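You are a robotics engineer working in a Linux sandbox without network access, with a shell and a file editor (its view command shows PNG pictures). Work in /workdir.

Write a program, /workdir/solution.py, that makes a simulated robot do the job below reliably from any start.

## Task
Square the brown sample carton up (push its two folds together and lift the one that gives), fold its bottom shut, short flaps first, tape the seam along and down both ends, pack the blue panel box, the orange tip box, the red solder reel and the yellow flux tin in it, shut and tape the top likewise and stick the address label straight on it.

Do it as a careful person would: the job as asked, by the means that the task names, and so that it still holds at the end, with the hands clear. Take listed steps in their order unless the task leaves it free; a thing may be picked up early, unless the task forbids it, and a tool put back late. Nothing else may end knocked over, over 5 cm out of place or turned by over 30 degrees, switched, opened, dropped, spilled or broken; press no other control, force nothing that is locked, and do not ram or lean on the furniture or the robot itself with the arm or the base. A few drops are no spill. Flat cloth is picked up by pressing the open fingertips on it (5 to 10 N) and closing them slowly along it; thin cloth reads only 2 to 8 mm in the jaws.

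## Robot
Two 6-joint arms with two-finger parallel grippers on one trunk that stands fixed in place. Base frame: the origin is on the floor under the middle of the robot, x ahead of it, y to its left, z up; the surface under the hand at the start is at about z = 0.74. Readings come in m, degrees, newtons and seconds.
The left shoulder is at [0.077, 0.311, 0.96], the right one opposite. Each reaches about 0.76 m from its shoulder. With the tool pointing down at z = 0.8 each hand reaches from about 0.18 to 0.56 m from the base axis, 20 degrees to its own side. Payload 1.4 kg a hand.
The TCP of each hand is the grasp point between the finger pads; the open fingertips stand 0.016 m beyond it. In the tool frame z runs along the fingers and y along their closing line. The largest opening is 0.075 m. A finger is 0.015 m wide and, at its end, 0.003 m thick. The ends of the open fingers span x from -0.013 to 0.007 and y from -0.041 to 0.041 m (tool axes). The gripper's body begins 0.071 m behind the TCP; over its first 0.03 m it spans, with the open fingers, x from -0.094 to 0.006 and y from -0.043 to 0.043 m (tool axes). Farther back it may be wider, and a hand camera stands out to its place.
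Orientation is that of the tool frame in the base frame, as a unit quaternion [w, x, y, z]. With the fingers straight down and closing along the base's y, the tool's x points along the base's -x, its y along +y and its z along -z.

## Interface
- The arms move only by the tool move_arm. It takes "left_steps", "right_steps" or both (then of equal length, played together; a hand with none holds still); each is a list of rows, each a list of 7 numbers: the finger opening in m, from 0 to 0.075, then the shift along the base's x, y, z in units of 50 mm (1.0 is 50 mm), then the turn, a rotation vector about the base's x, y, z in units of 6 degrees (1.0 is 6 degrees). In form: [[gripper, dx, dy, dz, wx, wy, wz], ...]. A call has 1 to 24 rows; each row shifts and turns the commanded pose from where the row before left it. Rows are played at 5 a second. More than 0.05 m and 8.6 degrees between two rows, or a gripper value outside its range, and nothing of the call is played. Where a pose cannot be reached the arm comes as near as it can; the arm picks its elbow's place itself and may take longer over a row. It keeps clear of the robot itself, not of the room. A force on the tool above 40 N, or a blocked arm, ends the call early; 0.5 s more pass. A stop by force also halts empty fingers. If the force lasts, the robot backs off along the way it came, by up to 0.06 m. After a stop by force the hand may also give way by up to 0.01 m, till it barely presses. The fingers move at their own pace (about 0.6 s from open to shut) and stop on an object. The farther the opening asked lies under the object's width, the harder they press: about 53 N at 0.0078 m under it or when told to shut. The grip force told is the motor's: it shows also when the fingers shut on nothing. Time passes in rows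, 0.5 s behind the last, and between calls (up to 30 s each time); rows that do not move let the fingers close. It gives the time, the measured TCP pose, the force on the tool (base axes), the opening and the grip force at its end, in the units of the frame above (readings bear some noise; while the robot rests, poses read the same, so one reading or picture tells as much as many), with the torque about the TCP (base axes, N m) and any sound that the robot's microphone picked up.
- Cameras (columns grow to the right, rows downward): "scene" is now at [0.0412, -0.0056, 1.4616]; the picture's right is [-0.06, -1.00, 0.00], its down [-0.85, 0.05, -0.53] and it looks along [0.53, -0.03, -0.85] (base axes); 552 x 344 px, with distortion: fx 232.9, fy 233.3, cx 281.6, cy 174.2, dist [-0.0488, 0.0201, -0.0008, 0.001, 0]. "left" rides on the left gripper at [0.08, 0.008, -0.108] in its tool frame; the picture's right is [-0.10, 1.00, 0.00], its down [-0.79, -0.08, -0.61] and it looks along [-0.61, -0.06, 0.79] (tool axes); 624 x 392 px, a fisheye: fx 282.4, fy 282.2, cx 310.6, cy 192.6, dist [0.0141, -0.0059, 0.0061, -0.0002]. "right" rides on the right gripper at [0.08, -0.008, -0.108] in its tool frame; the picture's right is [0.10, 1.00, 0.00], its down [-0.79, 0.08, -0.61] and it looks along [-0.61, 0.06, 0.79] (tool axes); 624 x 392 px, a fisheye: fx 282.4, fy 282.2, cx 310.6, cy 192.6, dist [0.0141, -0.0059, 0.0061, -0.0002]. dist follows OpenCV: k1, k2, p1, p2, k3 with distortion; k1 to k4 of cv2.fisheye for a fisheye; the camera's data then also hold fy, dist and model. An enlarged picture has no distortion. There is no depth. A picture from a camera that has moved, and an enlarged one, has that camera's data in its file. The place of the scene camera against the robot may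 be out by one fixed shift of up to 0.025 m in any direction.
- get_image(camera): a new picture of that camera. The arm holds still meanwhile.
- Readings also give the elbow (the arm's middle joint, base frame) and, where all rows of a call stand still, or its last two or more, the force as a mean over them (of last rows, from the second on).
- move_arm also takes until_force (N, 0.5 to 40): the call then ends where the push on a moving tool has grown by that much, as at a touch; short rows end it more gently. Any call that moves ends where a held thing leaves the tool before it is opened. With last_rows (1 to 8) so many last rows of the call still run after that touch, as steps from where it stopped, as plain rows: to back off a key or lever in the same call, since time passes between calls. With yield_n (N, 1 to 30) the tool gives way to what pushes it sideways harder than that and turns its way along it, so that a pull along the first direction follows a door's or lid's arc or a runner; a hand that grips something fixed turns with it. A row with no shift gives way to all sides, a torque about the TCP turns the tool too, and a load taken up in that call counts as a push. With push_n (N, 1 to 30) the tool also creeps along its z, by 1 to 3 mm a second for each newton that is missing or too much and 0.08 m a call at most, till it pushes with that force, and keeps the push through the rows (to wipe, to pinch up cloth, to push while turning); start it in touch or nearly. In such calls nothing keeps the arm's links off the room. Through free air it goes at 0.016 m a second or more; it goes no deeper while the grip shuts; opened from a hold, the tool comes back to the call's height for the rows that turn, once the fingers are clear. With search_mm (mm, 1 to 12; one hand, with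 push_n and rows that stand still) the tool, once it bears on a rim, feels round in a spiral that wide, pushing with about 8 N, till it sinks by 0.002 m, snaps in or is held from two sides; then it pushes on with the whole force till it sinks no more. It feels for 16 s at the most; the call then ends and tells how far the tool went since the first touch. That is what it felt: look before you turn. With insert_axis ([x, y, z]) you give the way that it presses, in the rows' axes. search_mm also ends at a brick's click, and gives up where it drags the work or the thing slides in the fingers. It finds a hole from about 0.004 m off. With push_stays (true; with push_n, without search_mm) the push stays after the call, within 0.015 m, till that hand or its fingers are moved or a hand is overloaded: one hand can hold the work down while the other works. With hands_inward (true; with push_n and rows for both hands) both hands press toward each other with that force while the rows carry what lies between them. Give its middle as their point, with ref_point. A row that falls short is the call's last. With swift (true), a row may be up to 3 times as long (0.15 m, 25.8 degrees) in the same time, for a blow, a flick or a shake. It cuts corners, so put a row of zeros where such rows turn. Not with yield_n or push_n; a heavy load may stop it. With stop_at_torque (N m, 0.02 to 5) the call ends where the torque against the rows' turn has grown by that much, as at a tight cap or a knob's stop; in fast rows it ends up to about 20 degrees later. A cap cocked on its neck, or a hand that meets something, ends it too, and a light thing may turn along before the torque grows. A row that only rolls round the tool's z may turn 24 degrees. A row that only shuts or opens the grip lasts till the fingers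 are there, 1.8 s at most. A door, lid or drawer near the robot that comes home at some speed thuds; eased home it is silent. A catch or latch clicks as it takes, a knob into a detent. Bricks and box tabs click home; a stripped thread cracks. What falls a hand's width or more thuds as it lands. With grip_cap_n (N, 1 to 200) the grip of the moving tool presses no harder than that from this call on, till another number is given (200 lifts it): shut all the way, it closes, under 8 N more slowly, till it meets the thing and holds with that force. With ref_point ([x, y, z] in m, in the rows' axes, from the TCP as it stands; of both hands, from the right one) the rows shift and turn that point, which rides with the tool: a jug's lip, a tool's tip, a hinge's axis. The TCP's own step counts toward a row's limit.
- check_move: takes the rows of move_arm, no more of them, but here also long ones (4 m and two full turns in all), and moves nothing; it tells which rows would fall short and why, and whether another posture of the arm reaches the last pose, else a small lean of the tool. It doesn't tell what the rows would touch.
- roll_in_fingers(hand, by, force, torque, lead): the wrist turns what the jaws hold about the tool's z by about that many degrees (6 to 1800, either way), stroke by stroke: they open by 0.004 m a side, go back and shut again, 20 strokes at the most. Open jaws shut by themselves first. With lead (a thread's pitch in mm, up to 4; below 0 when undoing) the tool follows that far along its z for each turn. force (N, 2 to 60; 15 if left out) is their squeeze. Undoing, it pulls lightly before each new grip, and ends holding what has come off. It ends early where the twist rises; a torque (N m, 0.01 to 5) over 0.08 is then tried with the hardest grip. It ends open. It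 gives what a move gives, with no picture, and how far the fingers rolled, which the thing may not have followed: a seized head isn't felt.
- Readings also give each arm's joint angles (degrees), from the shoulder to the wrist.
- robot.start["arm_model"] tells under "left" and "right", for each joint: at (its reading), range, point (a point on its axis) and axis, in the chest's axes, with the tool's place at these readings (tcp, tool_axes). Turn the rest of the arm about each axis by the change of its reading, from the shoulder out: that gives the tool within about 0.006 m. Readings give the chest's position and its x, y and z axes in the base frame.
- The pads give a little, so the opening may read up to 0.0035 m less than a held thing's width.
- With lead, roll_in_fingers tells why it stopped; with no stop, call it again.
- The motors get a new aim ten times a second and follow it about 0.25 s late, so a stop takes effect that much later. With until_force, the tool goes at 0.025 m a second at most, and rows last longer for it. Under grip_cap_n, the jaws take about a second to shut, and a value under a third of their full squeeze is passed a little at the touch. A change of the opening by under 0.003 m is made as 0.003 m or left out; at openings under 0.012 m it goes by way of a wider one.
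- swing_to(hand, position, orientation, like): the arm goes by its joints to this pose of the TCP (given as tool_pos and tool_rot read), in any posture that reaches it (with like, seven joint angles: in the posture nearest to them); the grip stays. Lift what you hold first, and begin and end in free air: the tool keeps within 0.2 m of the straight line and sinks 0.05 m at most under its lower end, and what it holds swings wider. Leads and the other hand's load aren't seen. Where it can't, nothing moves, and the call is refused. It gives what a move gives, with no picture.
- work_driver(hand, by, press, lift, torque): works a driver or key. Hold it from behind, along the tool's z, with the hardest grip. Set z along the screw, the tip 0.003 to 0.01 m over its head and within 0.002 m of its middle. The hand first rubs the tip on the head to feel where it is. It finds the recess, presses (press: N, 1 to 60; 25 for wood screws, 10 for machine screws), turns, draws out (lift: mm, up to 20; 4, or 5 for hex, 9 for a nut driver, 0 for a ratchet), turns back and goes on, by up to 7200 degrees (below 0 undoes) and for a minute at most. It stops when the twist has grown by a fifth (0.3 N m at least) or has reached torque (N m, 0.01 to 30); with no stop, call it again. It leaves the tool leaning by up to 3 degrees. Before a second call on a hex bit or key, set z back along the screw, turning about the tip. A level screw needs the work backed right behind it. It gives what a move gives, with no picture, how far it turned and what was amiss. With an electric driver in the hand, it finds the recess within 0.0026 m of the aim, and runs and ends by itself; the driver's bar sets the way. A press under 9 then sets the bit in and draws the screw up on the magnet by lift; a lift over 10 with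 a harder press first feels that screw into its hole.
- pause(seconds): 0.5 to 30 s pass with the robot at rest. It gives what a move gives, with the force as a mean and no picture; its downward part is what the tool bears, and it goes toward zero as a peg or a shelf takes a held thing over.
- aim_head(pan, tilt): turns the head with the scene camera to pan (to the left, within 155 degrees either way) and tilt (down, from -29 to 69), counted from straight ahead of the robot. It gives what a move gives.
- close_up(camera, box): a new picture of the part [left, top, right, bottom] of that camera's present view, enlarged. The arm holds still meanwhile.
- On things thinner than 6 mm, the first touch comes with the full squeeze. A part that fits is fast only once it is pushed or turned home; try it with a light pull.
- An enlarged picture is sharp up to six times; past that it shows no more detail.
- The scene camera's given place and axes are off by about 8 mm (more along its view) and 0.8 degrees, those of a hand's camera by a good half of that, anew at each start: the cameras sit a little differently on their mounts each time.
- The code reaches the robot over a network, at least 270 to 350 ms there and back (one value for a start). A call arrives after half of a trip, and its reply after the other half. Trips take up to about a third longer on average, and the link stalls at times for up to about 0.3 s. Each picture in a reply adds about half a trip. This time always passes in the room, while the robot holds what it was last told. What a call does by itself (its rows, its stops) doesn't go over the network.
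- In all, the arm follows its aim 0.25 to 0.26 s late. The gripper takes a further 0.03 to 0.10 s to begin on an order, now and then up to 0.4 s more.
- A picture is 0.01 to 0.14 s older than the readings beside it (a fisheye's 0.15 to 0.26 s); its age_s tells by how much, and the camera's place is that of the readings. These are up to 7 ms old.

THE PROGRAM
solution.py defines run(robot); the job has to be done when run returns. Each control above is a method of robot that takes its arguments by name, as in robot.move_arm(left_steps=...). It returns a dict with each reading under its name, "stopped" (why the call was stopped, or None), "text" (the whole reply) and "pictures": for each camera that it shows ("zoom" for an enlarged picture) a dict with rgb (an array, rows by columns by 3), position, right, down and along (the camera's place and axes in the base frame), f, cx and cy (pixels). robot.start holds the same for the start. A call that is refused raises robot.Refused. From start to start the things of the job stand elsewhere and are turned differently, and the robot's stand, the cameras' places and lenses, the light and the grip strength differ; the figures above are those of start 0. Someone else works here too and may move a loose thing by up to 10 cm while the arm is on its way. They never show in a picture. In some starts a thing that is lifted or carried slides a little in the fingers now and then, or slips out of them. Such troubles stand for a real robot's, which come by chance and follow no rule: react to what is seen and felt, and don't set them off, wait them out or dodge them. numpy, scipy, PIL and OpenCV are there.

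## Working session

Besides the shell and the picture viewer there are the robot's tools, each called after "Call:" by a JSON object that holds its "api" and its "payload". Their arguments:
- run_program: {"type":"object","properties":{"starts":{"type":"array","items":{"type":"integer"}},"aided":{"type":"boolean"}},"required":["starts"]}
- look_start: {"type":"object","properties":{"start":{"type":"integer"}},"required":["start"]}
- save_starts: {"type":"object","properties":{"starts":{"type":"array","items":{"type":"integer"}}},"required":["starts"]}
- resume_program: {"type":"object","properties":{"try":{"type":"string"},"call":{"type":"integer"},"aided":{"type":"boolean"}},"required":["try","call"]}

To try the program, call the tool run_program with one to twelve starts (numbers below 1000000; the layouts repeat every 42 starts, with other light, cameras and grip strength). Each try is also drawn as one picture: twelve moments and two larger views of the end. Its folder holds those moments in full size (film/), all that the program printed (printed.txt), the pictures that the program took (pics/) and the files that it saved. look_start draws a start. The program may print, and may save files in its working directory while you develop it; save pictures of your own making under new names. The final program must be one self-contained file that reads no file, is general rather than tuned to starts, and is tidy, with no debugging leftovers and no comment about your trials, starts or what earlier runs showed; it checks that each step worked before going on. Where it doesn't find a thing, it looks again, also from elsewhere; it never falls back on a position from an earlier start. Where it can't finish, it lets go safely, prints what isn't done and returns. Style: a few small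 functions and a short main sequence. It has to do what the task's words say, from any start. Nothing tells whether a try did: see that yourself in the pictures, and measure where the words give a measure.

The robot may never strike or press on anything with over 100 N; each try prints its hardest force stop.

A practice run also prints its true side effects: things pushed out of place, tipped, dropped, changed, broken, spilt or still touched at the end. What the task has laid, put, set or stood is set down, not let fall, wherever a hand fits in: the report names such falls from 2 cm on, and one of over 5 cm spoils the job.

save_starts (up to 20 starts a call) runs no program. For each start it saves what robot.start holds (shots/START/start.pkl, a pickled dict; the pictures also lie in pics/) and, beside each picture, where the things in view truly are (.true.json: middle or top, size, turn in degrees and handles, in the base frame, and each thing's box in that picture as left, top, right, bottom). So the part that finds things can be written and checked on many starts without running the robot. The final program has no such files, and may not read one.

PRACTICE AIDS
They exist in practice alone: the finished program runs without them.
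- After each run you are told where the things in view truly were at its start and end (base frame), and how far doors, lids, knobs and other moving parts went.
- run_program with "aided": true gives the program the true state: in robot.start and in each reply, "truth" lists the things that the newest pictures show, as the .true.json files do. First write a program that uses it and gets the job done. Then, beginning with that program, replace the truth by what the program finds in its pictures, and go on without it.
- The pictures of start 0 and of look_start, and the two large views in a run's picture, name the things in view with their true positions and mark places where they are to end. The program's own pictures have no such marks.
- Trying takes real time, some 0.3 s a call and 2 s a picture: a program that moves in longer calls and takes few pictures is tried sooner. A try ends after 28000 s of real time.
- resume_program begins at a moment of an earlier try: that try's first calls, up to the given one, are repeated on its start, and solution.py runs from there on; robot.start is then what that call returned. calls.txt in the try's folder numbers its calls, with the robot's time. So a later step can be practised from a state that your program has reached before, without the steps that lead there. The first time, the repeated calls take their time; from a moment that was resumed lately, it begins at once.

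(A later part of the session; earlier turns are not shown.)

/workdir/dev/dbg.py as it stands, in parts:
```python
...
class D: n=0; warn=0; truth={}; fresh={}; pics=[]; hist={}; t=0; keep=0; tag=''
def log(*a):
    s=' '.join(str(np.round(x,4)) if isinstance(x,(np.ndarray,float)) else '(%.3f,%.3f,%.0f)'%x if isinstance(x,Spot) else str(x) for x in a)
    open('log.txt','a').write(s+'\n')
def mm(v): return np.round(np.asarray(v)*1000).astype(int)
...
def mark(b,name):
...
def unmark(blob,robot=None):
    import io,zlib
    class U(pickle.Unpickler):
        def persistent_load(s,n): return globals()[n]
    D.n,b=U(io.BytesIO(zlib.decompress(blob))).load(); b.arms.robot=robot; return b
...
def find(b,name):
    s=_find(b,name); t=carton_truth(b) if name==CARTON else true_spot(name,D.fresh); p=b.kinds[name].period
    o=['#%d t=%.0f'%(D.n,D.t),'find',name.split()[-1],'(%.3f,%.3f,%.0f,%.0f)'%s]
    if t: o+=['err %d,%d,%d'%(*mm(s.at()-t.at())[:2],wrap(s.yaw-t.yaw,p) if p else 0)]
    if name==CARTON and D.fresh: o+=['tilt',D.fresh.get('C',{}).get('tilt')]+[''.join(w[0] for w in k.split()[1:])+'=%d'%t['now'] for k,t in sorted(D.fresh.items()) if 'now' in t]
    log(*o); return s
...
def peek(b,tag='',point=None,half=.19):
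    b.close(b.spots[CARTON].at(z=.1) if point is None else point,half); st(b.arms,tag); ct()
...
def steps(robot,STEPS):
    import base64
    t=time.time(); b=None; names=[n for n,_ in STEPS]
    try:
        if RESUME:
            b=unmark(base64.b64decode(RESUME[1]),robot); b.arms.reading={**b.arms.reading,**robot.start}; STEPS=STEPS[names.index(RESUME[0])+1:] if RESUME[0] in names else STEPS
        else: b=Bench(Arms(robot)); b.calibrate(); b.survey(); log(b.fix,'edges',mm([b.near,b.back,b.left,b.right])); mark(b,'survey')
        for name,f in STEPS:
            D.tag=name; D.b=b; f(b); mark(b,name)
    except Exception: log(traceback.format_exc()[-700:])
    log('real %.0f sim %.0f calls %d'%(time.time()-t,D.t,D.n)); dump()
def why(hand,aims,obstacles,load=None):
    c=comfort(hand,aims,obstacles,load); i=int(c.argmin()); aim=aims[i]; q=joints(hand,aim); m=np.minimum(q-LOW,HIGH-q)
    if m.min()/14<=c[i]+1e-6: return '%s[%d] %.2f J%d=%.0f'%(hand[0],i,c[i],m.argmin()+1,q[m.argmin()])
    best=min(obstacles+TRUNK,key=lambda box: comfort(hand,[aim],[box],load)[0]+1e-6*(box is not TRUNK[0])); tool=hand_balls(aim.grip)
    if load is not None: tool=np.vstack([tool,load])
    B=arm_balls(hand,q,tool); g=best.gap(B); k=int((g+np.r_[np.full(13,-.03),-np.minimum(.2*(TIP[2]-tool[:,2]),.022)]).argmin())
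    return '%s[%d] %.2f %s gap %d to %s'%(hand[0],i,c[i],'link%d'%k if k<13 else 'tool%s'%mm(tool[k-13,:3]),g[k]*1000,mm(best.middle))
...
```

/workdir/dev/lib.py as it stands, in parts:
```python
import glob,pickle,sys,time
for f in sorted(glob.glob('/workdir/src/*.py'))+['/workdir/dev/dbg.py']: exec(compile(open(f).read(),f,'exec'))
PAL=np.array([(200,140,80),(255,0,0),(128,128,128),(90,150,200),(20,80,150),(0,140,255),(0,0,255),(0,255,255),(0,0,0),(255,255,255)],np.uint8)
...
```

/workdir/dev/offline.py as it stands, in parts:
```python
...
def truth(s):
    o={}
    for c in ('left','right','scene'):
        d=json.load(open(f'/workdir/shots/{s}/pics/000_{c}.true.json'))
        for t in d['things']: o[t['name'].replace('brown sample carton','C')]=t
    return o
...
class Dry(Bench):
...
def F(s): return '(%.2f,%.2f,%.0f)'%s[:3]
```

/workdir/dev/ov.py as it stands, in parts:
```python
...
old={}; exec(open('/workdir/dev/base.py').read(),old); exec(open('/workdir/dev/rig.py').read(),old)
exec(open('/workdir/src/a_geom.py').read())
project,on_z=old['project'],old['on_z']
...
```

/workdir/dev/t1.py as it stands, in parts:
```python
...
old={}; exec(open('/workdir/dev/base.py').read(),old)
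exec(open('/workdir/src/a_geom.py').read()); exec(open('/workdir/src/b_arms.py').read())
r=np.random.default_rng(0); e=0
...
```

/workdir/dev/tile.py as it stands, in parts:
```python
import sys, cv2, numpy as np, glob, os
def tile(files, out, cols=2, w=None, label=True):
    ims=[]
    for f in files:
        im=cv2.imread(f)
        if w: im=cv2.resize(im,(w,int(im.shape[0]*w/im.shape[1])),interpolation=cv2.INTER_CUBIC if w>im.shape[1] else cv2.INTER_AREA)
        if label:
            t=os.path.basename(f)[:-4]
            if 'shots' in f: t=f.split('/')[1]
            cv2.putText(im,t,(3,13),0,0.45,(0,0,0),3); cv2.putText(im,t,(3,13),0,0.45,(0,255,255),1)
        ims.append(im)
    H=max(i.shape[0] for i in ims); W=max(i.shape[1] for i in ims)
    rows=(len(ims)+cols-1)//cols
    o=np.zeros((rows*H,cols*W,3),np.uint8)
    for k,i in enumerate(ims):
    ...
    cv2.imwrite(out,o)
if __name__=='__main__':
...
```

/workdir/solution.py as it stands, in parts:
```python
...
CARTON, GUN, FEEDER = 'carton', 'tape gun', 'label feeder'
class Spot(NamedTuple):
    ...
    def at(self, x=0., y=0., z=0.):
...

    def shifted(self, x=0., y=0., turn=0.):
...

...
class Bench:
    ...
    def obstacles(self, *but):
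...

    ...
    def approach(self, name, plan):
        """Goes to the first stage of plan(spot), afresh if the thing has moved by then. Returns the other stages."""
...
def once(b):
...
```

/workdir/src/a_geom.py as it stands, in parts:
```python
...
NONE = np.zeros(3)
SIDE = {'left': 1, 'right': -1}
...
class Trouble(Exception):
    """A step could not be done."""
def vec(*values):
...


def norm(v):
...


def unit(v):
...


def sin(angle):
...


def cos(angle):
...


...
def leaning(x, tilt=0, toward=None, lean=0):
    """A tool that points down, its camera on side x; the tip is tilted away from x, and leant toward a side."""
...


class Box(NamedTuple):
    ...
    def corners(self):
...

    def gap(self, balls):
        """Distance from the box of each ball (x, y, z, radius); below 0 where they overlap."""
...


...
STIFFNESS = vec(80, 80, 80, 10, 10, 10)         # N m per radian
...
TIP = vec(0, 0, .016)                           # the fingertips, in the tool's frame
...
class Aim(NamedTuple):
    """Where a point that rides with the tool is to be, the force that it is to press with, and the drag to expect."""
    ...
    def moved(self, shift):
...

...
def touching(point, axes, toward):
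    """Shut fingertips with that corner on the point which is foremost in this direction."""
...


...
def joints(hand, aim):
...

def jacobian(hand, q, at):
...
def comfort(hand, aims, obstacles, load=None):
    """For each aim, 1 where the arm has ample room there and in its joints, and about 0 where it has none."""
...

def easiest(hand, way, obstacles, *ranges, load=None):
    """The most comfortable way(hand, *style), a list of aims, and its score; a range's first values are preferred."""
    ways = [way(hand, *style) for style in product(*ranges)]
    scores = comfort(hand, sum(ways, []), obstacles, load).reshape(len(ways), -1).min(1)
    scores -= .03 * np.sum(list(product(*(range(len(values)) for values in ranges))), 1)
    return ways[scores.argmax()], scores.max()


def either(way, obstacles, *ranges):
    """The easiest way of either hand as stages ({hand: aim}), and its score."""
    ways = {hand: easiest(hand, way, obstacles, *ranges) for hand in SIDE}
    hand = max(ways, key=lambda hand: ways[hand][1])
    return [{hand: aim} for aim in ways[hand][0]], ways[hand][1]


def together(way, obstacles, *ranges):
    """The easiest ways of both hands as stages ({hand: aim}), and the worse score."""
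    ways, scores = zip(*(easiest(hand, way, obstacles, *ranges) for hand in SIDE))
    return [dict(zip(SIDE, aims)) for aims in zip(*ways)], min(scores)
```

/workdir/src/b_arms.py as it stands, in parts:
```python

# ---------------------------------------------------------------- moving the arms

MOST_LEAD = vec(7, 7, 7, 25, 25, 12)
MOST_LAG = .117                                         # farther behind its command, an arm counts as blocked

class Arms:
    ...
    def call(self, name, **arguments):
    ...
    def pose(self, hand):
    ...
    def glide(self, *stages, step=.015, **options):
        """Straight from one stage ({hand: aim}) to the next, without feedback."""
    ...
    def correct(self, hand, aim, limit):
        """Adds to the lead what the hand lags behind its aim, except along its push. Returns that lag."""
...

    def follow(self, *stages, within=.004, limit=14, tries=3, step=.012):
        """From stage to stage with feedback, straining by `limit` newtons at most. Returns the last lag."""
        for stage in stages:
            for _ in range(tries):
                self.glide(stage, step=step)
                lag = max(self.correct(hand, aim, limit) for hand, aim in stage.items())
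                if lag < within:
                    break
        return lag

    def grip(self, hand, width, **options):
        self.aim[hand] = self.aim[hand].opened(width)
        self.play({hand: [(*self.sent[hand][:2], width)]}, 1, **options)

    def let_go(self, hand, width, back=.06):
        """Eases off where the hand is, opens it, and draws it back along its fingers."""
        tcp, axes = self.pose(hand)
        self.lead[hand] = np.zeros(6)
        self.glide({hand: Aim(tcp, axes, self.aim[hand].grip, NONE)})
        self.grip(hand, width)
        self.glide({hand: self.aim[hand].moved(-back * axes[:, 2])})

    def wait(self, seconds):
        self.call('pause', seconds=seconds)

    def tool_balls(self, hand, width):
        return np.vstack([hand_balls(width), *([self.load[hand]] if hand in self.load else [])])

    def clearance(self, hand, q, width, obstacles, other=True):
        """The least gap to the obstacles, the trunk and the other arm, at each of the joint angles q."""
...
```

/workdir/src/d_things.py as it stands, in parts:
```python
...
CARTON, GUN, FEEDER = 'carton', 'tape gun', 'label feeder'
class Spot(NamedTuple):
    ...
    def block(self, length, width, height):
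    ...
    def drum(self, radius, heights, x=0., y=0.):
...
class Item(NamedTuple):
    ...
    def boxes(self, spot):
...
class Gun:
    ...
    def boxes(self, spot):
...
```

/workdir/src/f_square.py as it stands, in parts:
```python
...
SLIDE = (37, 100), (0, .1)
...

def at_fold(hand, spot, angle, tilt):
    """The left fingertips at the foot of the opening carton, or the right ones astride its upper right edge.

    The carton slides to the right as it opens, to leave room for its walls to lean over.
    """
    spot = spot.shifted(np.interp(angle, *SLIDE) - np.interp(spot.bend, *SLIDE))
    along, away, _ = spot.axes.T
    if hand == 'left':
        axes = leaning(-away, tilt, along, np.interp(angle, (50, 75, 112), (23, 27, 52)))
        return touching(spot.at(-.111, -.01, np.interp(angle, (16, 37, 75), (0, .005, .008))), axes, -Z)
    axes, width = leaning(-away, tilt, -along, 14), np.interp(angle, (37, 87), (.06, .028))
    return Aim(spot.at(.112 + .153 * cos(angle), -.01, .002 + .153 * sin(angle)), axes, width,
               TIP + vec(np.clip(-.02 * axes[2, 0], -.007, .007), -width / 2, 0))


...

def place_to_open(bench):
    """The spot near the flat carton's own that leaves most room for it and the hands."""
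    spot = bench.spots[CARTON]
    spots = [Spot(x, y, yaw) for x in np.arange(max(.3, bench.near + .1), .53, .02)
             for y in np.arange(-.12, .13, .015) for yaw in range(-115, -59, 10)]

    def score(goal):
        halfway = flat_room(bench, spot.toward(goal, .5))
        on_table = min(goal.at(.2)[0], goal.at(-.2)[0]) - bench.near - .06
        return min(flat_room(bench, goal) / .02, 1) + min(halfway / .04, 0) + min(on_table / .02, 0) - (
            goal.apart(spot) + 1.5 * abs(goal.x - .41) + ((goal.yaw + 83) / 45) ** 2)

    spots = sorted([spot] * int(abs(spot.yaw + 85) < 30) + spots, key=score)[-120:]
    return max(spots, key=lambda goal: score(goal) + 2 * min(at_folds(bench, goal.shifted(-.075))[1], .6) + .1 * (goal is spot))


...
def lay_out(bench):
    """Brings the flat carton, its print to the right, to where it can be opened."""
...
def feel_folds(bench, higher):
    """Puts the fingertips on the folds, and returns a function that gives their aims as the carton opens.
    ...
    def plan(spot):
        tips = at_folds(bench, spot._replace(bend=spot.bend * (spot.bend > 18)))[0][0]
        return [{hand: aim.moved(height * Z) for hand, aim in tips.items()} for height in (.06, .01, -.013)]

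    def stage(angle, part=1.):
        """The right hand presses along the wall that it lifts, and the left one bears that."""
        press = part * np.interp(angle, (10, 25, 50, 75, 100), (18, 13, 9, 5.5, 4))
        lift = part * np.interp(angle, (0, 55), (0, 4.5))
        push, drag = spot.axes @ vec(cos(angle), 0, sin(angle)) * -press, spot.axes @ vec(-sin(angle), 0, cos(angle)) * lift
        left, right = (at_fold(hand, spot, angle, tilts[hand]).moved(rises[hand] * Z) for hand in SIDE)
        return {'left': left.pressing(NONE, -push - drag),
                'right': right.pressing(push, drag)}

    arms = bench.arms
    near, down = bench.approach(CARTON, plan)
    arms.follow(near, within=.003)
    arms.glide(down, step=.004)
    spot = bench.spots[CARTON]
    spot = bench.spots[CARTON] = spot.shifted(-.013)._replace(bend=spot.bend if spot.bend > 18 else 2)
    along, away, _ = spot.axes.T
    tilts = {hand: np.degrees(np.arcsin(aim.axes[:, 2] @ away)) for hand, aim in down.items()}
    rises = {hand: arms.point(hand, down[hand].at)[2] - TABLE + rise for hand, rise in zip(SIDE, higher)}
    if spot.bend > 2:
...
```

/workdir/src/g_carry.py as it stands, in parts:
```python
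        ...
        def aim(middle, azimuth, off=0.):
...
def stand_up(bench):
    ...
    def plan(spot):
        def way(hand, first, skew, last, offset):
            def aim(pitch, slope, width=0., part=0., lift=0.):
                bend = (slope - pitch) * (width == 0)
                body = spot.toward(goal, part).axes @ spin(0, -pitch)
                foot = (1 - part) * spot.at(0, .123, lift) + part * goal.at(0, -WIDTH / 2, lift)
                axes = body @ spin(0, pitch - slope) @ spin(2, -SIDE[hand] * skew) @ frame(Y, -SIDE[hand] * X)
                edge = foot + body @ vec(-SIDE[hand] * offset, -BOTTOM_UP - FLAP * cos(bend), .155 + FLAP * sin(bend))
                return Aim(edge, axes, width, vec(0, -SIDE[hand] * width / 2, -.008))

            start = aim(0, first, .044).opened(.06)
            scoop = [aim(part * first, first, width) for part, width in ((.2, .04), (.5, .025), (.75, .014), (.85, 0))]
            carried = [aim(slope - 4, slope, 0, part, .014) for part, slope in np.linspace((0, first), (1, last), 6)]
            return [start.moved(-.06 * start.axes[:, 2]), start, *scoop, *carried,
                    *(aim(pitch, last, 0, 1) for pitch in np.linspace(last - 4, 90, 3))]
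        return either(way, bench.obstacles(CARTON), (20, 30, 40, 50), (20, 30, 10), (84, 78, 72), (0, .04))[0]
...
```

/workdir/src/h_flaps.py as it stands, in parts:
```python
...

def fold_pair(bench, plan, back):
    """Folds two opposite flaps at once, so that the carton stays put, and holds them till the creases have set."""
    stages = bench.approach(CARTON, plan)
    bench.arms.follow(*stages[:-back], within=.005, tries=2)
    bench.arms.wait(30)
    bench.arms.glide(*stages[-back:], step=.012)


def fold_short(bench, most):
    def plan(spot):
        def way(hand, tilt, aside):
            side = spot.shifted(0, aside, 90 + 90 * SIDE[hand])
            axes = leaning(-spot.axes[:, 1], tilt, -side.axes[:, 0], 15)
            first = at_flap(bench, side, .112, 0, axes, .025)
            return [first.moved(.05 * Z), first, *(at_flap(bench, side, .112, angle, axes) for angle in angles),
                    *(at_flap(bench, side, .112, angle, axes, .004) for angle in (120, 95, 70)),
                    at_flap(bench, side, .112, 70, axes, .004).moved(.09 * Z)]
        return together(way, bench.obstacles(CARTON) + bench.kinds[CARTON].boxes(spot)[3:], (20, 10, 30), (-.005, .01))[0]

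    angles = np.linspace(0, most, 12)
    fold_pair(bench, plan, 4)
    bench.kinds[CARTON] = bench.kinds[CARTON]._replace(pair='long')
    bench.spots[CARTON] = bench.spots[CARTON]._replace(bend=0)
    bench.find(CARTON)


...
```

```bash
cd /workdir; python3 - <<'E'
import re
def sub(f,a,b,n=1):
    s=open(f).read(); assert s.count(a)>=1,(f,a); open(f,'w').write(s.replace(a,b) if n==0 else s.replace(a,b,n))
g='src/a_geom.py'
s=open(g).read(); i=s.index('def easiest'); j=s.index('# ------',i) if '# ------' in s[i:] else len(s)
s=s[:i]+'''def easiest(hand, way, obstacles, *ranges, load=None):
    """The style for which way(hand, *style), a list of aims, is most comfortable, and its score.

    A style has one value from each range, whose first values are preferred.
    """
    styles = list(product(*ranges))
    aims = [aim for style in styles for aim in way(hand, *style)]
    scores = comfort(hand, aims, obstacles, load).reshape(len(styles), -1).min(1)
    scores -= .03 * np.sum(list(product(*(range(len(values)) for values in ranges))), 1)
    return styles[scores.argmax()], scores.max()


def either(way, obstacles, *ranges, hands=SIDE, load=None):
    """The easiest way of any one hand as stages ({hand: aim}), and its score."""
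    best = {hand: easiest(hand, way, obstacles, *ranges, load=load) for hand in hands}
    hand = max(best, key=lambda hand: best[hand][1])
    return [{hand: aim} for aim in way(hand, *best[hand][0])], best[hand][1]


def together(way, obstacles, *ranges):
    """The easiest ways of both hands as stages ({hand: aim}), the worse score, and their styles."""
    styles, scores = zip(*(easiest(hand, way, obstacles, *ranges) for hand in SIDE))
    ways = [way(hand, *style) for hand, style in zip(SIDE, styles)]
    return [dict(zip(SIDE, aims)) for aims in zip(*ways)], min(scores), dict(zip(SIDE, styles))
'''
open(g,'w').write(s)
b='src/b_arms.py'
sub(b,'MOST_LAG = .117 ','MOST_LAG = .105 ')
s=open(b).read(); i=s.index('    def follow'); j=s.index('    def grip')
s=s[:i]+'''    def follow(self, *stages, within=.004, limit=14, tries=3, step=.012, most=1.):
        """From stage to stage with feedback, straining by `limit` newtons at most.

        False as soon as a hand is stopped, or stays farther than `most` from its aim.
        """
        for stage in stages:
            for _ in range(tries):
                if not self.glide(stage, step=step):
                    return False
                lag = max(self.correct(hand, aim, limit) for hand, aim in stage.items())
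                if lag < within:
                    break
            if lag > most:
                return False
        return True

'''+s[j:]
i=s.index('    def let_go'); j=s.index('    def wait')
s=s[:i]+'''    def let_go(self, hand, width, back=.06):
        """Eases off where the hand is, opens it, and draws it back along its fingers."""
        tcp, axes = self.pose(hand)
        self.lead[hand] = np.zeros(6)
        self.glide({hand: Aim(tcp, axes, self.aim[hand].grip, NONE)})
        self.grip(hand, width)
        self.glide({hand: self.aim[hand].moved(-back * axes[:, 2])})

    def withdraw(self, *hands, back=.09):
        """Eases off and draws the hands back along their fingers, all at once."""
        here = {hand: Aim(*self.pose(hand), self.aim[hand].grip, NONE) for hand in hands}
        self.lead.update({hand: np.zeros(6) for hand in hands})
        self.glide(here, {hand: aim.moved(-back * aim.axes[:, 2]) for hand, aim in here.items()})

'''+s[j:]
open(b,'w').write(s)
f='src/f_square.py'
s=open(f).read(); i=s.index('def at_fold('); j=s.index('def place_to_open')
s=s[:i]+'''def at_fold(hand, spot, angle, lean, tilt):
    """The left fingertips at the foot of the opening carton, or the right ones astride its upper right edge.

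    The carton slides to the right as it opens, to leave room for its walls to lean over.
    """
    spot = spot.shifted(np.interp(angle, *SLIDE) - np.interp(spot.bend, *SLIDE))
    inward, away = SIDE[hand] * spot.axes[:, 0], spot.axes[:, 1]
    camera = unit(inward * np.sign(tilt) * np.interp(angle, (16, 50), (.14, 0)) - away)     # the lowest corner leads
    if hand == 'left':
        axes = leaning(camera, tilt, inward, np.interp(angle, (16, 50, 75, 112), (max(lean, 23), 23, 27, 52)))
        return touching(spot.at(-.111, -.01, np.interp(angle, (16, 37, 75), (0, .005, .008))), axes, -Z)
    axes = leaning(camera, tilt, inward, np.interp(angle, (9, 37), (lean, 14)))
    width = np.interp(angle, (37, 87), (.06, .028))
    return Aim(spot.at(.112 + .153 * cos(angle), -.01, .002 + .153 * sin(angle)), axes, width,
               TIP + vec(.007 * np.sign(tilt), -width / 2, 0))


def at_folds(bench, spot):
    """The easiest way for both hands to open the carton; it begins just beside the folds."""
    def way(hand, *style):
        beside = at_fold(hand, spot, spot.bend, *style).moved(-SIDE[hand] * .013 * spot.axes[:, 0])
        angles = (75, 100, 112) if hand == 'left' else (75, 110, 135)
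        return [aim.moved(.004 * Z) for aim in (beside, *(at_fold(hand, spot, angle, *style) for angle in angles))]
    return together(way, bench.obstacles(CARTON), (34, 24, 14), (12, -12, 24, 36))


'''+s[j:]
open(f,'w').write(s)
sub(f,'''        tips = at_folds(bench, spot._replace(bend=spot.bend * (spot.bend > 18)))[0][0]
        return [{hand: aim.moved(height * Z) for hand, aim in tips.items()} for height in (.06, .01, -.013)]
''','''        stages, _, chosen = at_folds(bench, spot._replace(bend=spot.bend * (spot.bend > 18)))
        styles.update(chosen)
        return [{hand: aim.moved(height * Z) for hand, aim in stages[0].items()} for height in (.06, .01, -.013)]
''')
sub(f,"at_fold(hand, spot, angle, tilts[hand])","at_fold(hand, spot, angle, *styles[hand])")
sub(f,"    arms = bench.arms\n    near, down","    arms, styles = bench.arms, {}\n    near, down")
sub(f,"""    along, away, _ = spot.axes.T
    tilts = {hand: np.degrees(np.arcsin(aim.axes[:, 2] @ away)) for hand, aim in down.items()}
""","    along = spot.axes[:, 0]\n")
c='src/g_carry.py'
sub(c,"""            def aim(pitch, slope, width=0., part=0., lift=0.):
                bend = (slope - pitch) * (width == 0)
""","""            def aim(pitch, slope, width=0., part=0., lift=0.):
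                bend = (slope - pitch) * (width == 0) + 4 * part * (width > 0)
""")
sub(c,"return Aim(edge, axes, width, vec(0, -SIDE[hand] * width / 2, -.008))","return Aim(edge, axes, width, vec(0, -SIDE[hand] * width / 2 * (1 - part), -.008))")
sub(c,"""*scoop, *carried,
                    *(aim(pitch, last, 0, 1) for pitch in np.linspace(last - 4, 90, 3))]""","""*scoop, aim(first - 19, first), *carried,
                    aim(last - 6, last, 0, 1), aim(last, last, .012, 1), aim(90, last, .03, 1)]""")
h='src/h_flaps.py'
s=open(h).read(); i=s.index('def fold_pair'); j=s.index('def fold_short')
s=s[:i]+'''def fold_pair(bench, plan, back):
    """Folds two opposite flaps at once, so that the carton stays put, and holds them till the creases have set."""
    for _ in range(3):
        stages = bench.approach(CARTON, plan)
        if bench.arms.follow(*stages[:-back], within=.005, tries=2, limit=8, most=.016):
            bench.arms.wait(30)
            bench.arms.glide(*stages[-back:], step=.012)
            return
        bench.arms.withdraw(*SIDE)
        bench.find(CARTON)
    raise Trouble('the flaps do not fold')


'''+s[j:]
open(h,'w').write(s)
E
cat > dev/res <<'E'
#!/bin/bash
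# res "<run prefix>:<mark> ..." <runner files...>: solution.py that goes on from any of these marks
cd /workdir; P=$1; shift
python3 - $P <<'PY'
import sys,pickle,base64,glob
o=[]
for a in sys.argv[1:]:
    r,m=a.split(':'); R=sorted(glob.glob('runs/'+r+'*'))[0]
    n,blob,*t=pickle.load(open(R+'/state.pkl','rb'))[m]
    o.append((m,base64.b64encode(blob).decode())); print(R,m,'call',n)
open('dev/_state.py','w').write('RESUME=%r\n'%(o,))
PY
dev/mk dev/dbg.py dev/_state.py "$@"
E
python3 - <<'E'
f='/workdir/dev/dbg.py'; s=open(f).read()
s=s.replace("""            b=unmark(base64.b64decode(RESUME[1]),robot); b.arms.reading""","""            def off(e):
                r=unmark(base64.b64decode(e[1])).arms.reading
                return sum(norm(vec(*r[k])-robot.start[k]) for k in('left_tool_pos','right_tool_pos'))+1e-4*abs(r['t']-robot.start.get('t',0))
            RESUME=min(RESUME,key=off)
            b=unmark(base64.b64decode(RESUME[1]),robot); b.arms.reading""").replace("    import base64\n    t=time","    import base64\n    global RESUME\n    t=time")
open(f,'w').write(s)
E
cat dev/mk; dev/mk; cat > /tmp/o1.py <<'E'
exec(open('/workdir/dev/offline.py').read())
for n in range(20):
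    b=Dry(n); g=place_to_open(b); r=at_folds(b,g.shifted(-.075)); print(n,F(g),'%.2f'%r[1],r[2])
E
python3 /tmp/o1.py
```

```text
#!/bin/bash
cd /workdir; cat src/*.py "$@" > solution.py; python3 -m py_compile solution.py && python3 dev/names.py solution.py && date +%T
14:50:51
0 (0.40,-0.01,-95) 0.73 {'left': (24, -12), 'right': (14, 36)}
1 (0.42,0.02,-85) 0.60 {'left': (14, 36), 'right': (34, 24)}
2 (0.39,-0.01,-85) 0.88 {'left': (24, 36), 'right': (34, 36)}
3 (0.37,0.02,-85) 0.53 {'left': (24, 36), 'right': (34, 24)}
4 (0.44,-0.01,-75) 0.50 {'left': (24, 36), 'right': (14, 36)}
5 (0.41,0.03,-85) 0.74 {'left': (34, 36), 'right': (14, 36)}
6 (0.36,0.04,-95) 0.59 {'left': (14, -12), 'right': (14, 36)}
7 (0.34,-0.09,-85) 0.42 {'left': (24, 24), 'right': (34, 36)}
8 (0.40,0.08,-85) 0.78 {'left': (34, -12), 'right': (14, 12)}
9 (0.40,0.00,-105) 0.71 {'left': (34, -12), 'right': (34, 24)}
10 (0.37,-0.04,-85) 0.67 {'left': (24, 36), 'right': (34, 24)}
11 (0.44,-0.01,-75) 0.50 {'left': (24, 36), 'right': (14, 36)}
12 (0.50,-0.01,-95) 0.48 {'left': (34, 12), 'right': (14, 12)}
13 (0.36,0.06,-75) 0.52 {'left': (24, 12), 'right': (14, 12)}
14 (0.37,-0.10,-75) 0.20 {'left': (14, 24), 'right': (14, 36)}
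15 (0.38,0.06,-85) 0.78 {'left': (34, -12), 'right': (14, 36)}
16 (0.46,0.06,-85) 0.94 {'left': (24, 12), 'right': (14, 12)}
17 (0.37,0.02,-85) 0.53 {'left': (24, 36), 'right': (34, 24)}
18 (0.38,-0.06,-105) 0.70 {'left': (24, -12), 'right': (34, 12)}
19 (0.40,-0.01,-85) 0.80 {'left': (14, 36), 'right': (14, 12)}
```

```bash
cd /workdir; cat dev/lib.py; cat > /tmp/o1.py <<'E'
exec(open('/workdir/dev/offline.py').read())
for n in (0,6,8,12):
    b=Dry(n); g=place_to_open(b); spot=g.shifted(-.075); print(n,F(g))
    for hand in SIDE:
      for lean in (34,24,14):
        o=[]
        for tilt in (12,-12,24,36):
            style=(lean,tilt)
            beside = at_fold(hand, spot, spot.bend, *style).moved(-SIDE[hand] * .013 * spot.axes[:, 0])
            angles = (75, 100, 112) if hand == 'left' else (75, 110, 135)
            A=[aim.moved(.004 * Z) for aim in (beside, *(at_fold(hand, spot, angle, *style) for angle in angles))]
            J=jacobian(hand,joints(hand,A[0]),A[0].at)[:3]; d=spot.axes[:,0]
            c=comfort(hand,A,b.obstacles(CARTON))
            o.append('%d: %.1f %s'%(tilt,norm(J@(J.T@d/STIFFNESS))*1000,why(hand,A,b.obstacles(CARTON))[1:22]))
        print(' ',hand[0],lean,' | '.join(o))
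E
python3 /tmp/o1.py
```

```text
import glob,pickle,sys,time
for f in sorted(glob.glob('/workdir/src/*.py'))+['/workdir/dev/dbg.py']: exec(compile(open(f).read(),f,'exec'))
PAL=np.array([(200,140,80),(255,0,0),(128,128,128),(90,150,200),(20,80,150),(0,140,255),(0,0,255),(0,255,255),(0,0,0),(255,255,255)],np.uint8)
def pics(pat): return [(d,pickle.load(open(d+'/pics.pkl','rb'))) for d in sorted(glob.glob('/workdir/runs/'+pat))]
def overlay(v,looks,K=1,im=None,col=(0,255,0)):
    im=cv2.resize(v.picture['rgb'][...,::-1],None,fx=K,fy=K) if im is None else im
    for c,S in looks:
        for s in S: cv2.polylines(im,[cv2.convexHull(np.clip((v.project(s)+.5)*K,-1e4,1e4).astype(np.int32))],True,col)
    return im
def tile(ims,cols,w,h=None):
    h=h or w*5//8; ims=[cv2.resize(i,(w,h),interpolation=cv2.INTER_AREA) for i in ims]; ims+=[ims[0]*0]*(-len(ims)%cols)
    cv2.imwrite('/workdir/view/a.png',np.vstack([np.hstack(ims[i:i+cols]) for i in range(0,len(ims),cols)]))
0 (0.40,-0.01,-95)
  l 34 12: 4.5 [0] -0.48 tool[-12  2 | -12: 4.6 [0] 0.94 tool[-76  25 | 24: 4.6 [0] -0.95 tool[ -5  1 | 36: 4.7 [0] -0.67 tool[-12  2
  l 24 12: 4.8 [0] -0.22 tool[-12  2 | -12: 4.9 [0] 1.00 link0 gap 69 | 24: 4.9 [0] -0.45 tool[ -5  1 | 36: 5.0 [0] -0.25 tool[-12  2
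  l 14 12: 4.8 [0] -0.21 tool[-12  2 | -12: 4.9 [0] 1.00 link0 gap 69 | 24: 4.9 [0] -0.40 tool[ -5  1 | 36: 5.0 [0] -0.21 tool[-12  2
  r 34 12: 4.3 [0] -0.99 tool[-55 -3 | -12: 4.5 [0] -1.11 tool[-67 -4 | 24: 4.5 [0] -0.43 tool[-55 -3 | 36: 4.7 [0] 0.03 tool[-55 -39
  r 24 12: 4.8 [0] -0.99 tool[-42 -3 | -12: 4.8 [0] -0.84 tool[-67 -4 | 24: 5.1 [0] -0.07 tool[-42 -3 | 36: 5.5 [0] 0.44 tool[-42 -38
  r 14 12: 5.4 [0] -0.42 tool[-42 -3 | -12: 5.2 [0] -0.37 tool[-80 -4 | 24: 5.8 [0] -0.18 tool[-42 -3 | 36: 6.3 [0] 0.88 tool[-42 -38
6 (0.36,0.04,-95)
  l 34 12: 4.6 [0] -0.81 tool[-12  2 | -12: 4.4 [0] 0.31 tool[-12  25 | 24: 4.8 [0] -1.19 tool[ -5  1 | 36: 5.0 [0] -1.50 tool[ -5  1
  l 24 12: 4.7 [0] -0.53 tool[ -5  1 | -12: 4.5 [0] 0.64 tool[-12  25 | 24: 4.8 [0] -0.79 tool[ -5  1 | 36: 4.8 [0] -1.18 tool[ -5  1
  l 14 12: 4.7 [0] -0.50 tool[ -5  1 | -12: 4.6 [0] 0.68 tool[-12  25 | 24: 4.8 [0] -0.75 tool[ -5  1 | 36: 4.8 [0] -1.13 tool[ -5  1
  r 34 12: 4.5 [0] -0.99 tool[-55 -3 | -12: 4.6 [0] -0.75 tool[-80 -4 | 24: 5.0 [0] -0.55 tool[-55 -3 | 36: 5.9 [0] 0.03 tool[-55 -39
  r 24 12: 5.5 [0] -0.44 tool[-55 -3 | -12: 5.1 [0] -0.38 tool[-80 -4 | 24: 6.2 [0] -0.16 tool[-42 -3 | 36: 7.0 [0] 0.41 tool[-42 -38
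  r 14 12: 6.3 [0] -0.00 tool[-55 -3 | -12: 5.6 [0] -0.12 tool[-80 -4 | 24: 7.1 [0] 0.54 tool[-42 -38 | 36: 7.8 [0] 0.82 tool[  91   
8 (0.40,0.08,-85)
  l 34 12: 4.3 [0] 0.51 tool[-12  25 | -12: 4.3 [3] 0.81 tool[  91    | 24: 4.5 [0] -0.21 tool[-12  2 | 36: 4.6 [0] -0.67 tool[-12  2
  l 24 12: 4.5 [0] 0.72 tool[-12  25 | -12: 4.5 [3] 0.81 tool[  91    | 24: 4.5 [0] 0.14 tool[-12  25 | 36: 4.6 [0] -0.25 tool[-12  2
  l 14 12: 4.5 [0] 0.75 tool[-12  25 | -12: 4.5 [3] 0.81 tool[  91    | 24: 4.6 [0] 0.18 tool[-12  25 | 36: 4.6 [0] -0.21 tool[-12  2
  r 34 12: 4.8 [0] 0.15 tool[ -5 -43 | -12: 5.0 [3] -0.43 J4=94 | 24: 5.0 [0] -0.18 tool[ -5 -4 | 36: 5.4 [0] -0.16 tool[ -5 -4
  r 24 12: 5.4 [0] 0.80 tool[ -5 -43 | -12: 5.3 [3] -0.43 J4=94 | 24: 5.7 [0] 0.38 tool[ -5 -43 | 36: 6.1 [0] 0.43 tool[ -5 -43
  r 14 12: 5.9 [0] 1.00 link0 gap 92 | -12: 5.6 [3] -0.43 J4=94 | 24: 6.3 [0] 1.00 link0 gap 99 | 36: 6.7 [0] 1.00 tool[  91   
12 (0.50,-0.01,-95)
  l 34 12: 5.4 [3] 0.98 tool[-12  25 | -12: 5.4 [0] -0.22 J4=91 | 24: 5.5 [3] 0.73 tool[-12  25 | 36: 5.7 [0] 0.29 tool[  91   
  l 24 12: 5.7 [3] 0.98 tool[-12  25 | -12: 5.7 [1] -0.16 J3=14 | 24: 5.8 [3] 0.73 tool[-12  25 | 36: 5.9 [0] 0.22 tool[  91   
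  l 14 12: 5.8 [3] 0.98 tool[-12  25 | -12: 5.7 [1] -0.16 J3=14 | 24: 5.9 [3] 0.73 tool[-12  25 | 36: 6.0 [0] 0.23 tool[  91   
  r 34 12: 5.2 [0] -0.07 tool[ -5 -4 | -12: 5.3 [1] -1.09 J4=103 | 24: 5.3 [0] -0.60 tool[ -4 -4 | 36: 5.5 [0] -0.91 tool[ -4 -4
  r 24 12: 5.6 [0] 0.28 tool[ -5 -43 | -12: 5.6 [1] -1.09 J4=103 | 24: 5.8 [0] -0.34 tool[ -4 -4 | 36: 6.0 [0] -0.48 tool[ -4 -4
  r 14 12: 6.0 [0] 0.54 tool[ -4 -41 | -12: 5.8 [1] -1.09 J4=103 | 24: 6.2 [0] -0.01 tool[ -4 -4 | 36: 6.5 [0] -0.22 tool[ -4 -4
```

```bash
cd /workdir; grep -l -E "hands_inward|push_n" dev/*.py runs/*/solution.py 2>/dev/null | head; ls runs | tail -5; ls runs/071_start6; grep -h -o -i -E ".{60}blocked.{100}" runs/071_start6/*.txt | head -3; dev/lg 071_start6 survey 40
```

```text
069_start6
070_start6
071_start1
071_start6
072_start1
calls.txt
film
film.png
log.txt
pics
pics.pkl
printed.txt
solution.py
state.pkl
runs/071_start6
== survey call 30 t=44
#31 t=44 find carton (0.274,-0.070,-109,0) tilt None
#34 t=58 find carton (0.275,-0.070,-109,0) tilt None lw=2
#37 t=68 find carton (0.377,0.054,-102,0) tilt None lw=2
#40 t=75 find carton (0.377,0.053,-102,0) tilt None lw=2
#42 t=81 find carton (0.376,0.056,-99,0) tilt None lw=2
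#45 t=86 find carton (0.376,0.055,-100,0) tilt None lw=2
#47 t=92 find carton (0.376,0.056,-99,0) tilt None lw=2
#50 t=97 find carton (0.376,0.056,-99,0) tilt None lw=2
#52 t=102 find carton (0.376,0.058,-99,0) tilt None lw=2
#55 t=110 find carton (0.386,0.128,-99,2) tilt None lw=2
 ! 65 move_arm ['stopped in row 8 (right hand): the arm was blocked (hand on something outside)']
#69 t=134 find carton (0.389,0.125,-100,2) tilt None lw=2
#70 t=134 find carton (0.377,0.052,-100,0) tilt None lw=2
#75 t=142 find carton (0.390,0.125,-100,2) tilt None lw=2
 ! 86 move_arm ['stopped in row 8 (right hand): the arm was blocked']
#90 t=168 find carton (0.400,0.136,-103,2) tilt None lw=2
#91 t=168 find carton (0.383,0.058,-103,0) tilt None lw=2
#96 t=179 find carton (0.383,0.060,-103,0) tilt None lw=2
#98 t=184 find carton (0.381,0.061,-100,0) tilt None lw=2
#101 t=192 find carton (0.392,0.131,-100,2) tilt None lw=2
#118 t=223 find carton (0.392,0.124,-103,2) tilt None lw=2
#119 t=223 find carton (0.377,0.054,-103,0) tilt None lw=2
#122 t=230 find carton (0.378,0.056,-102,0) tilt None lw=2
#124 t=236 find carton (0.376,0.064,-94,0) tilt None lw=2
#127 t=244 find carton (0.380,0.136,-94,2) tilt None lw=2
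#140 t=264 find carton (0.380,0.139,-94,2) tilt None lw=2
#141 t=264 find carton (0.376,0.066,-94,0) tilt None lw=2
#144 t=269 find carton (0.380,0.138,-94,2) tilt None lw=2
#160 t=295 find carton (0.380,0.139,-94,2) tilt None lw=2
#161 t=295 find carton (0.376,0.066,-93,0) tilt None lw=2
#164 t=301 find carton (0.380,0.139,-94,2) tilt None lw=2
#179 t=325 find carton (0.379,0.139,-94,2) tilt None lw=2
#180 t=325 find carton (0.375,0.066,-94,0) tilt None lw=2
#183 t=331 find carton (0.379,0.138,-94,2) tilt None lw=2
#197 t=355 find carton (0.380,0.139,-94,2) tilt None lw=2
#198 t=355 find carton (0.376,0.066,-94,0) tilt None lw=2
#201 t=361 find carton (0.381,0.139,-94,2) err -1,-4,0 tilt 0 lw=2
#214 t=384 find carton (0.380,0.139,-94,2) tilt None lw=2
<run_path>.Trouble: the carton does not open
```

```bash
cd /workdir; cat > dev/x4.py <<'E'
def once(b):
    a=b.arms
    lay_out(b); mark(b,'laid'); stage=feel_folds(b,(0,0)); mark(b,'felt')
    log(b.spots[CARTON]); a.glide(stage(2,.35),step=.005); peek(b,'35')
    for F in (12,16,20,20,24,24,28):
        r=a.call('move_arm',left_steps=[[0]*7]*8,right_steps=[[.06]+[0]*6]*8,push_n=F,hands_inward=True)
        peek(b,'F%d'%F)
        if D.fresh.get('C left wall',{}).get('now',0)>25: break
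def run(robot):
    steps(robot,[('once',once)])
E
dev/res 071_start6:survey dev/x4.py
```

```text
runs/071_start6 survey call 30
14:54:07
```

Call:
{"api": "resume_program", "payload": {"try": "071_start6", "call": 30, "aided": true}}

```text
start 6: the program ran to its end; ended at 105 s after 20 calls; force stops 0; side effects: so carton right is still touched; so carton back is still touched; picture: runs/073_start6/film.png
truly, at the start (base frame, m): blue panel box middle [0.586, 0.222, 0.759], turned -166.0 degrees; brown sample carton inside top [0.259, 0.016, 0.82], turned -111.0 degrees; orange tip box middle [0.651, -0.388, 0.752], turned -147.0 degrees; red solder reel middle [0.541, -0.024, 0.756], turned -112.0 degrees; yellow flux tin middle [0.345, -0.474, 0.755], turned -161.0 degrees; address label middle [0.299, 0.355, 0.815], turned -122.0 degrees; brown sample carton left bottom flap middle [0.234, 0.064, 0.75], turned to 0.0 degrees (shut 90.0, open 0.0); brown sample carton left wall middle [0.311, 0.035, 0.751], turned to 2.0 degrees (shut 90.0, open 0.0); brown sample carton front bottom flap middle [0.218, 0.033, 0.743], turned to 0.0 degrees (shut 90.0, open 0.0); brown sample carton left top flap middle [0.388, 0.005, 0.752], turned to 0.0 degrees (shut 90.0, open 0.0); brown sample carton front top flap middle [0.379, -0.029, 0.745], turned to 0.0 degrees (shut 90.0, open 0.0); red tape gun middle [0.369, -0.256, 0.769], turned 10.0 degrees; brown sample carton back bottom flap middle [0.164, -0.107, 0.75], turned to 0.0 degrees (shut 90.0, open 0.0); brown sample carton back wall middle [0.245, -0.138, 0.751], turned to 178.0 degrees (shut 90.0, open 0.0); label feeder middle [0.327, 0.338, 0.777], turned -122.0 degrees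; brown sample carton back top flap middle [0.326, -0.169, 0.751], turned to 0.1 degrees (shut 90.0, open 0.0)
truly, at the end (base frame, m): blue panel box middle [0.586, 0.222, 0.759], turned -166.0 degrees; brown sample carton inside top [0.331, 0.126, 0.82], turned -101.0 degrees; orange tip box middle [0.651, -0.388, 0.752], turned -147.0 degrees; red solder reel middle [0.541, -0.024, 0.756], turned -112.0 degrees; yellow flux tin middle [0.345, -0.474, 0.755], turned -161.0 degrees; address label middle [0.299, 0.355, 0.815], turned -122.0 degrees; brown sample carton back wall middle [0.345, -0.028, 0.751], turned to 178.0 degrees (shut 90.0, open 0.0); brown sample carton left wall middle [0.38, 0.153, 0.75], turned to 2.0 degrees (shut 90.0, open 0.0); label feeder middle [0.327, 0.338, 0.777], turned -122.0 degrees; brown sample carton left bottom flap middle [0.299, 0.169, 0.75], turned to 0.0 degrees (shut 90.0, open 0.0); brown sample carton back bottom flap middle [0.26, -0.012, 0.75], turned to 0.0 degrees (shut 90.0, open 0.0); brown sample carton back top flap middle [0.43, -0.045, 0.751], turned to 0.1 degrees (shut 90.0, open 0.0); brown sample carton left top flap middle [0.461, 0.138, 0.751], turned to 0.0 degrees (shut 90.0, open 0.0); brown sample carton front bottom flap middle [0.289, 0.135, 0.743], turned to 0.4 degrees (shut 90.0, open 0.0); brown sample carton front top flap middle [0.458, 0.103, 0.744], turned to 0.1 degrees (shut 90.0, open 0.0); red tape gun middle [0.487, -0.131, 0.769], turned 12.0 degrees
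truly, parts that move: brown sample carton left bottom flap turns from 90 (shut) to 0 (open) degrees: 0 at the start, 0 to 0 on the way, 0 at the end; brown sample carton left wall turns from 90 (shut) to 0 (open) degrees: 2 at the start, 2 to 2 on the way, 2 at the end; brown sample carton front bottom flap turns from 90 (shut) to 0 (open) degrees: 0 at the start, 0 to 0.4 on the way, 0.4 at the end; brown sample carton left top flap turns from 90 (shut) to 0 (open) degrees: 0 at the start, 0 to 0 on the way, 0 at the end; brown sample carton front top flap turns from 90 (shut) to 0 (open) degrees: 0 at the start, 0 to 0.1 on the way, 0.1 at the end; brown sample carton back bottom flap turns from 90 (shut) to 0 (open) degrees: 0 at the start, 0 to 0 on the way, 0 at the end; brown sample carton back wall turns from 90 (shut) to 0 (open) degrees: 178 at the start, 178 to 178 on the way, 178 at the end; brown sample carton back top flap turns from 90 (shut) to 0 (open) degrees: 0.1 at the start, -0.2 to 0.1 on the way, 0.1 at the end
```

```bash
cd /workdir; dev/lg 073 - 70
```

```text
runs/073_start6
#31 t=0 find carton (0.274,-0.070,-109,0) tilt None
#34 t=60 find carton (0.275,-0.070,-109,0) tilt None lw=2
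#37 t=70 find carton (0.355,0.036,-103,0) tilt None lw=2
#40 t=80 find carton (0.355,0.038,-103,0) tilt None lw=2
#42 t=85 find carton (0.354,0.041,-99,0) tilt None lw=2
== laid call 42 t=85
#45 t=96 find carton (0.364,0.113,-99,2) tilt None lw=2
== felt call 50 t=105
me)
 log(b.spots[CARTON]); a.glide(stage(2,.35),step=.005); peek(b,'35')
 s=' '.join(str(np.round(x,4)) if isinstance(x,(np.ndarray,float)) else '(%.3f,%.3f,%.0f)'%x if isinstance(x,Spot) else str(x) for x in a)
 s=' '.join(str(np.round(x,4)) if isinstance(x,(np.ndarray,float)) else '(%.3f,%.3f,%.0f)'%x if isinstance(x,Spot) else str(x) for x in a)
TypeError: not all arguments converted during string formatting
real 48 sim 105 calls 50
```

View /workdir/runs/073_start6/film.png

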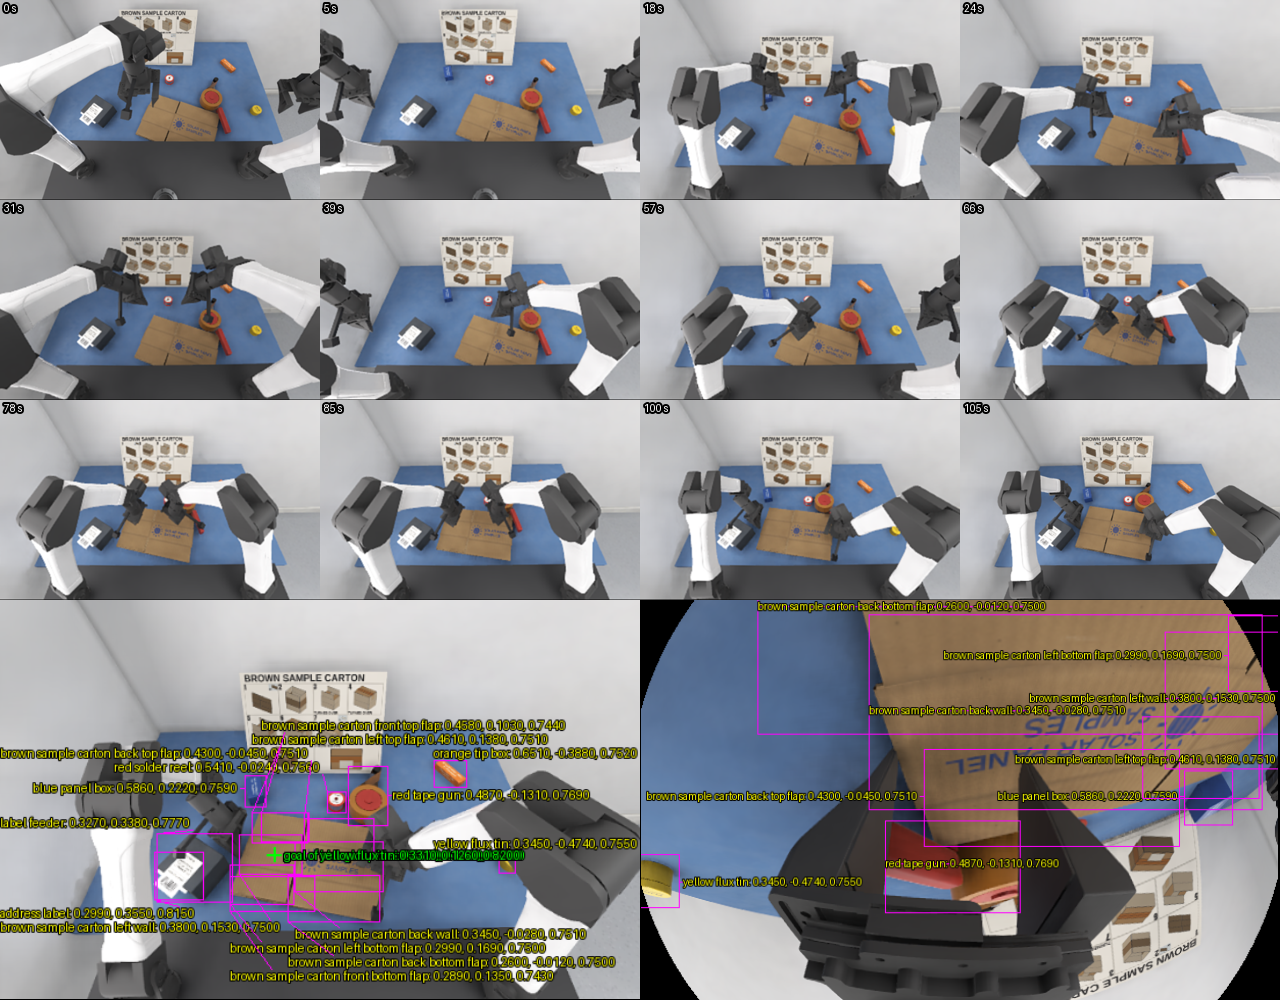

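```bash
cd /workdir; cat > /tmp/o1.py <<'E'
exec(open('/workdir/dev/offline.py').read())
for n in range(20):
    b=Dry(n); s=b.spots[CARTON]; o=[]
    box=s.block(.372,.246,.2)
    for k,p in b.spots.items():
        if k==CARTON: continue
        if k==GUN:
            roll=p.drum(.055,(.05,),.037,.0075); hd=np.linspace(p.at(-.1535,-.006,.05),p.at(-.03,-.006,.05),10); rl=p.drum(.0125,(.05,),.141,-.05)
            g=[box.gap(np.c_[P,np.zeros(len(P))]).min() for P in (roll,hd,rl)]; o.append('gun %s z %s tilt %s'%(mm(g),truth(n).get('red tape gun',{}).get('centre',[0]*3)[-1],truth(n).get('red tape gun',{}).get('tilt')))
        else:
            c=b.kinds[k].boxes(p)[0].corners(); c[:,2]=.79; P=np.vstack([np.linspace(u,v,8) for u in c for v in c]); g=box.gap(np.c_[P,np.zeros(len(P))]).min()
            if g<.02: o.append('%s %d'%(k,g*1000))
    print(n,F(s),o)
E
python3 /tmp/o1.py; ls runs/073_start6/pics | head; python3 dev/tile.py view/a.png 2 640 $(ls runs/073_start6/pics/*zoom* | head -3) runs/071_start6/film/$(ls runs/071_start6/film | sort | tail -1)
```

```text
0 (0.39,-0.03,-84) ['gun [ 27 100 121] z 0.769 tilt 0']
1 (0.50,0.07,-92) ['gun [ 67 149 153] z 0.769 tilt 0', 'label feeder 18', 'blue panel box 19']
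2 (0.46,-0.01,-108) ['gun [ 19 117 131] z 0.769 tilt 0']
3 (0.46,0.03,-90) ['gun [ 27 106 112] z 0.769 tilt 0']
4 (0.51,-0.02,-90) ['gun [ 27 106 112] z 0.769 tilt 0']
5 (0.47,0.01,-92) ['gun [14 96 97] z 0.769 tilt 0']
6 (0.27,-0.07,-111) ['gun [  8 -11 169] z 0.769 tilt 0']
7 (0.41,-0.07,-90) ['gun [ 27 106 112] z 0.769 tilt 0']
8 (0.29,0.07,-106) ['gun [ 49 139 168] z 0.769 tilt 0', 'label feeder 1']
9 (0.41,-0.02,-90) ['gun [ 27 106 112] z 0.769 tilt 0', 'blue panel box 17']
10 (0.46,-0.02,-90) ['gun [ 27 106 112] z 0.769 tilt 0', 'blue panel box 10']
11 (0.51,-0.02,-90) ['gun [ 27 106 112] z 0.769 tilt 0']
12 (0.42,-0.04,-100) ['gun [ 10 100  74] z 0.769 tilt 0']
13 (0.51,-0.01,-7) ['gun [ 62 149 129] z 0.769 tilt 0']
14 (0.43,-0.11,-79) ['gun [  4  70 106] z 0.769 tilt 0']
15 (0.40,0.05,-64) ['gun [ 20  99 145] z 0.769 tilt 0', 'blue panel box 0']
16 (0.40,0.02,-96) ['gun [ 18 104  89] z 0.769 tilt 0']
17 (0.46,0.03,-90) ['gun [ 27 106 112] z 0.769 tilt 0']
18 (0.40,-0.08,-87) ['gun [ 20  96 109] z 0.769 tilt 0']
19 (0.32,0.01,-87) ['gun [117 193 210] z 0 tilt None']
038_zoom.json
038_zoom.png
039_zoom.json
039_zoom.png
043_zoom.json
043_zoom.png
047_zoom.json
047_zoom.png
051_zoom.json
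051_zoom.pngTraceback (most recent call last):
  File "/workdir/dev/tile.py", line 20, in <module>
    tile(sys.argv[4:],out,cols,w)
    ~~~~^^^^^^^^^^^^^^^^^^^^^^^^^
  File "/workdir/dev/tile.py", line 6, in tile
    if w: im=cv2.resize(im,(w,int(im.shape[0]*w/im.shape[1])),interpolation=cv2.INTER_CUBIC if w>im.shape[1] else cv2.INTER_AREA)
                                  ^^^^^^^^
AttributeError: 'NoneType' object has no attribute 'shape'
```

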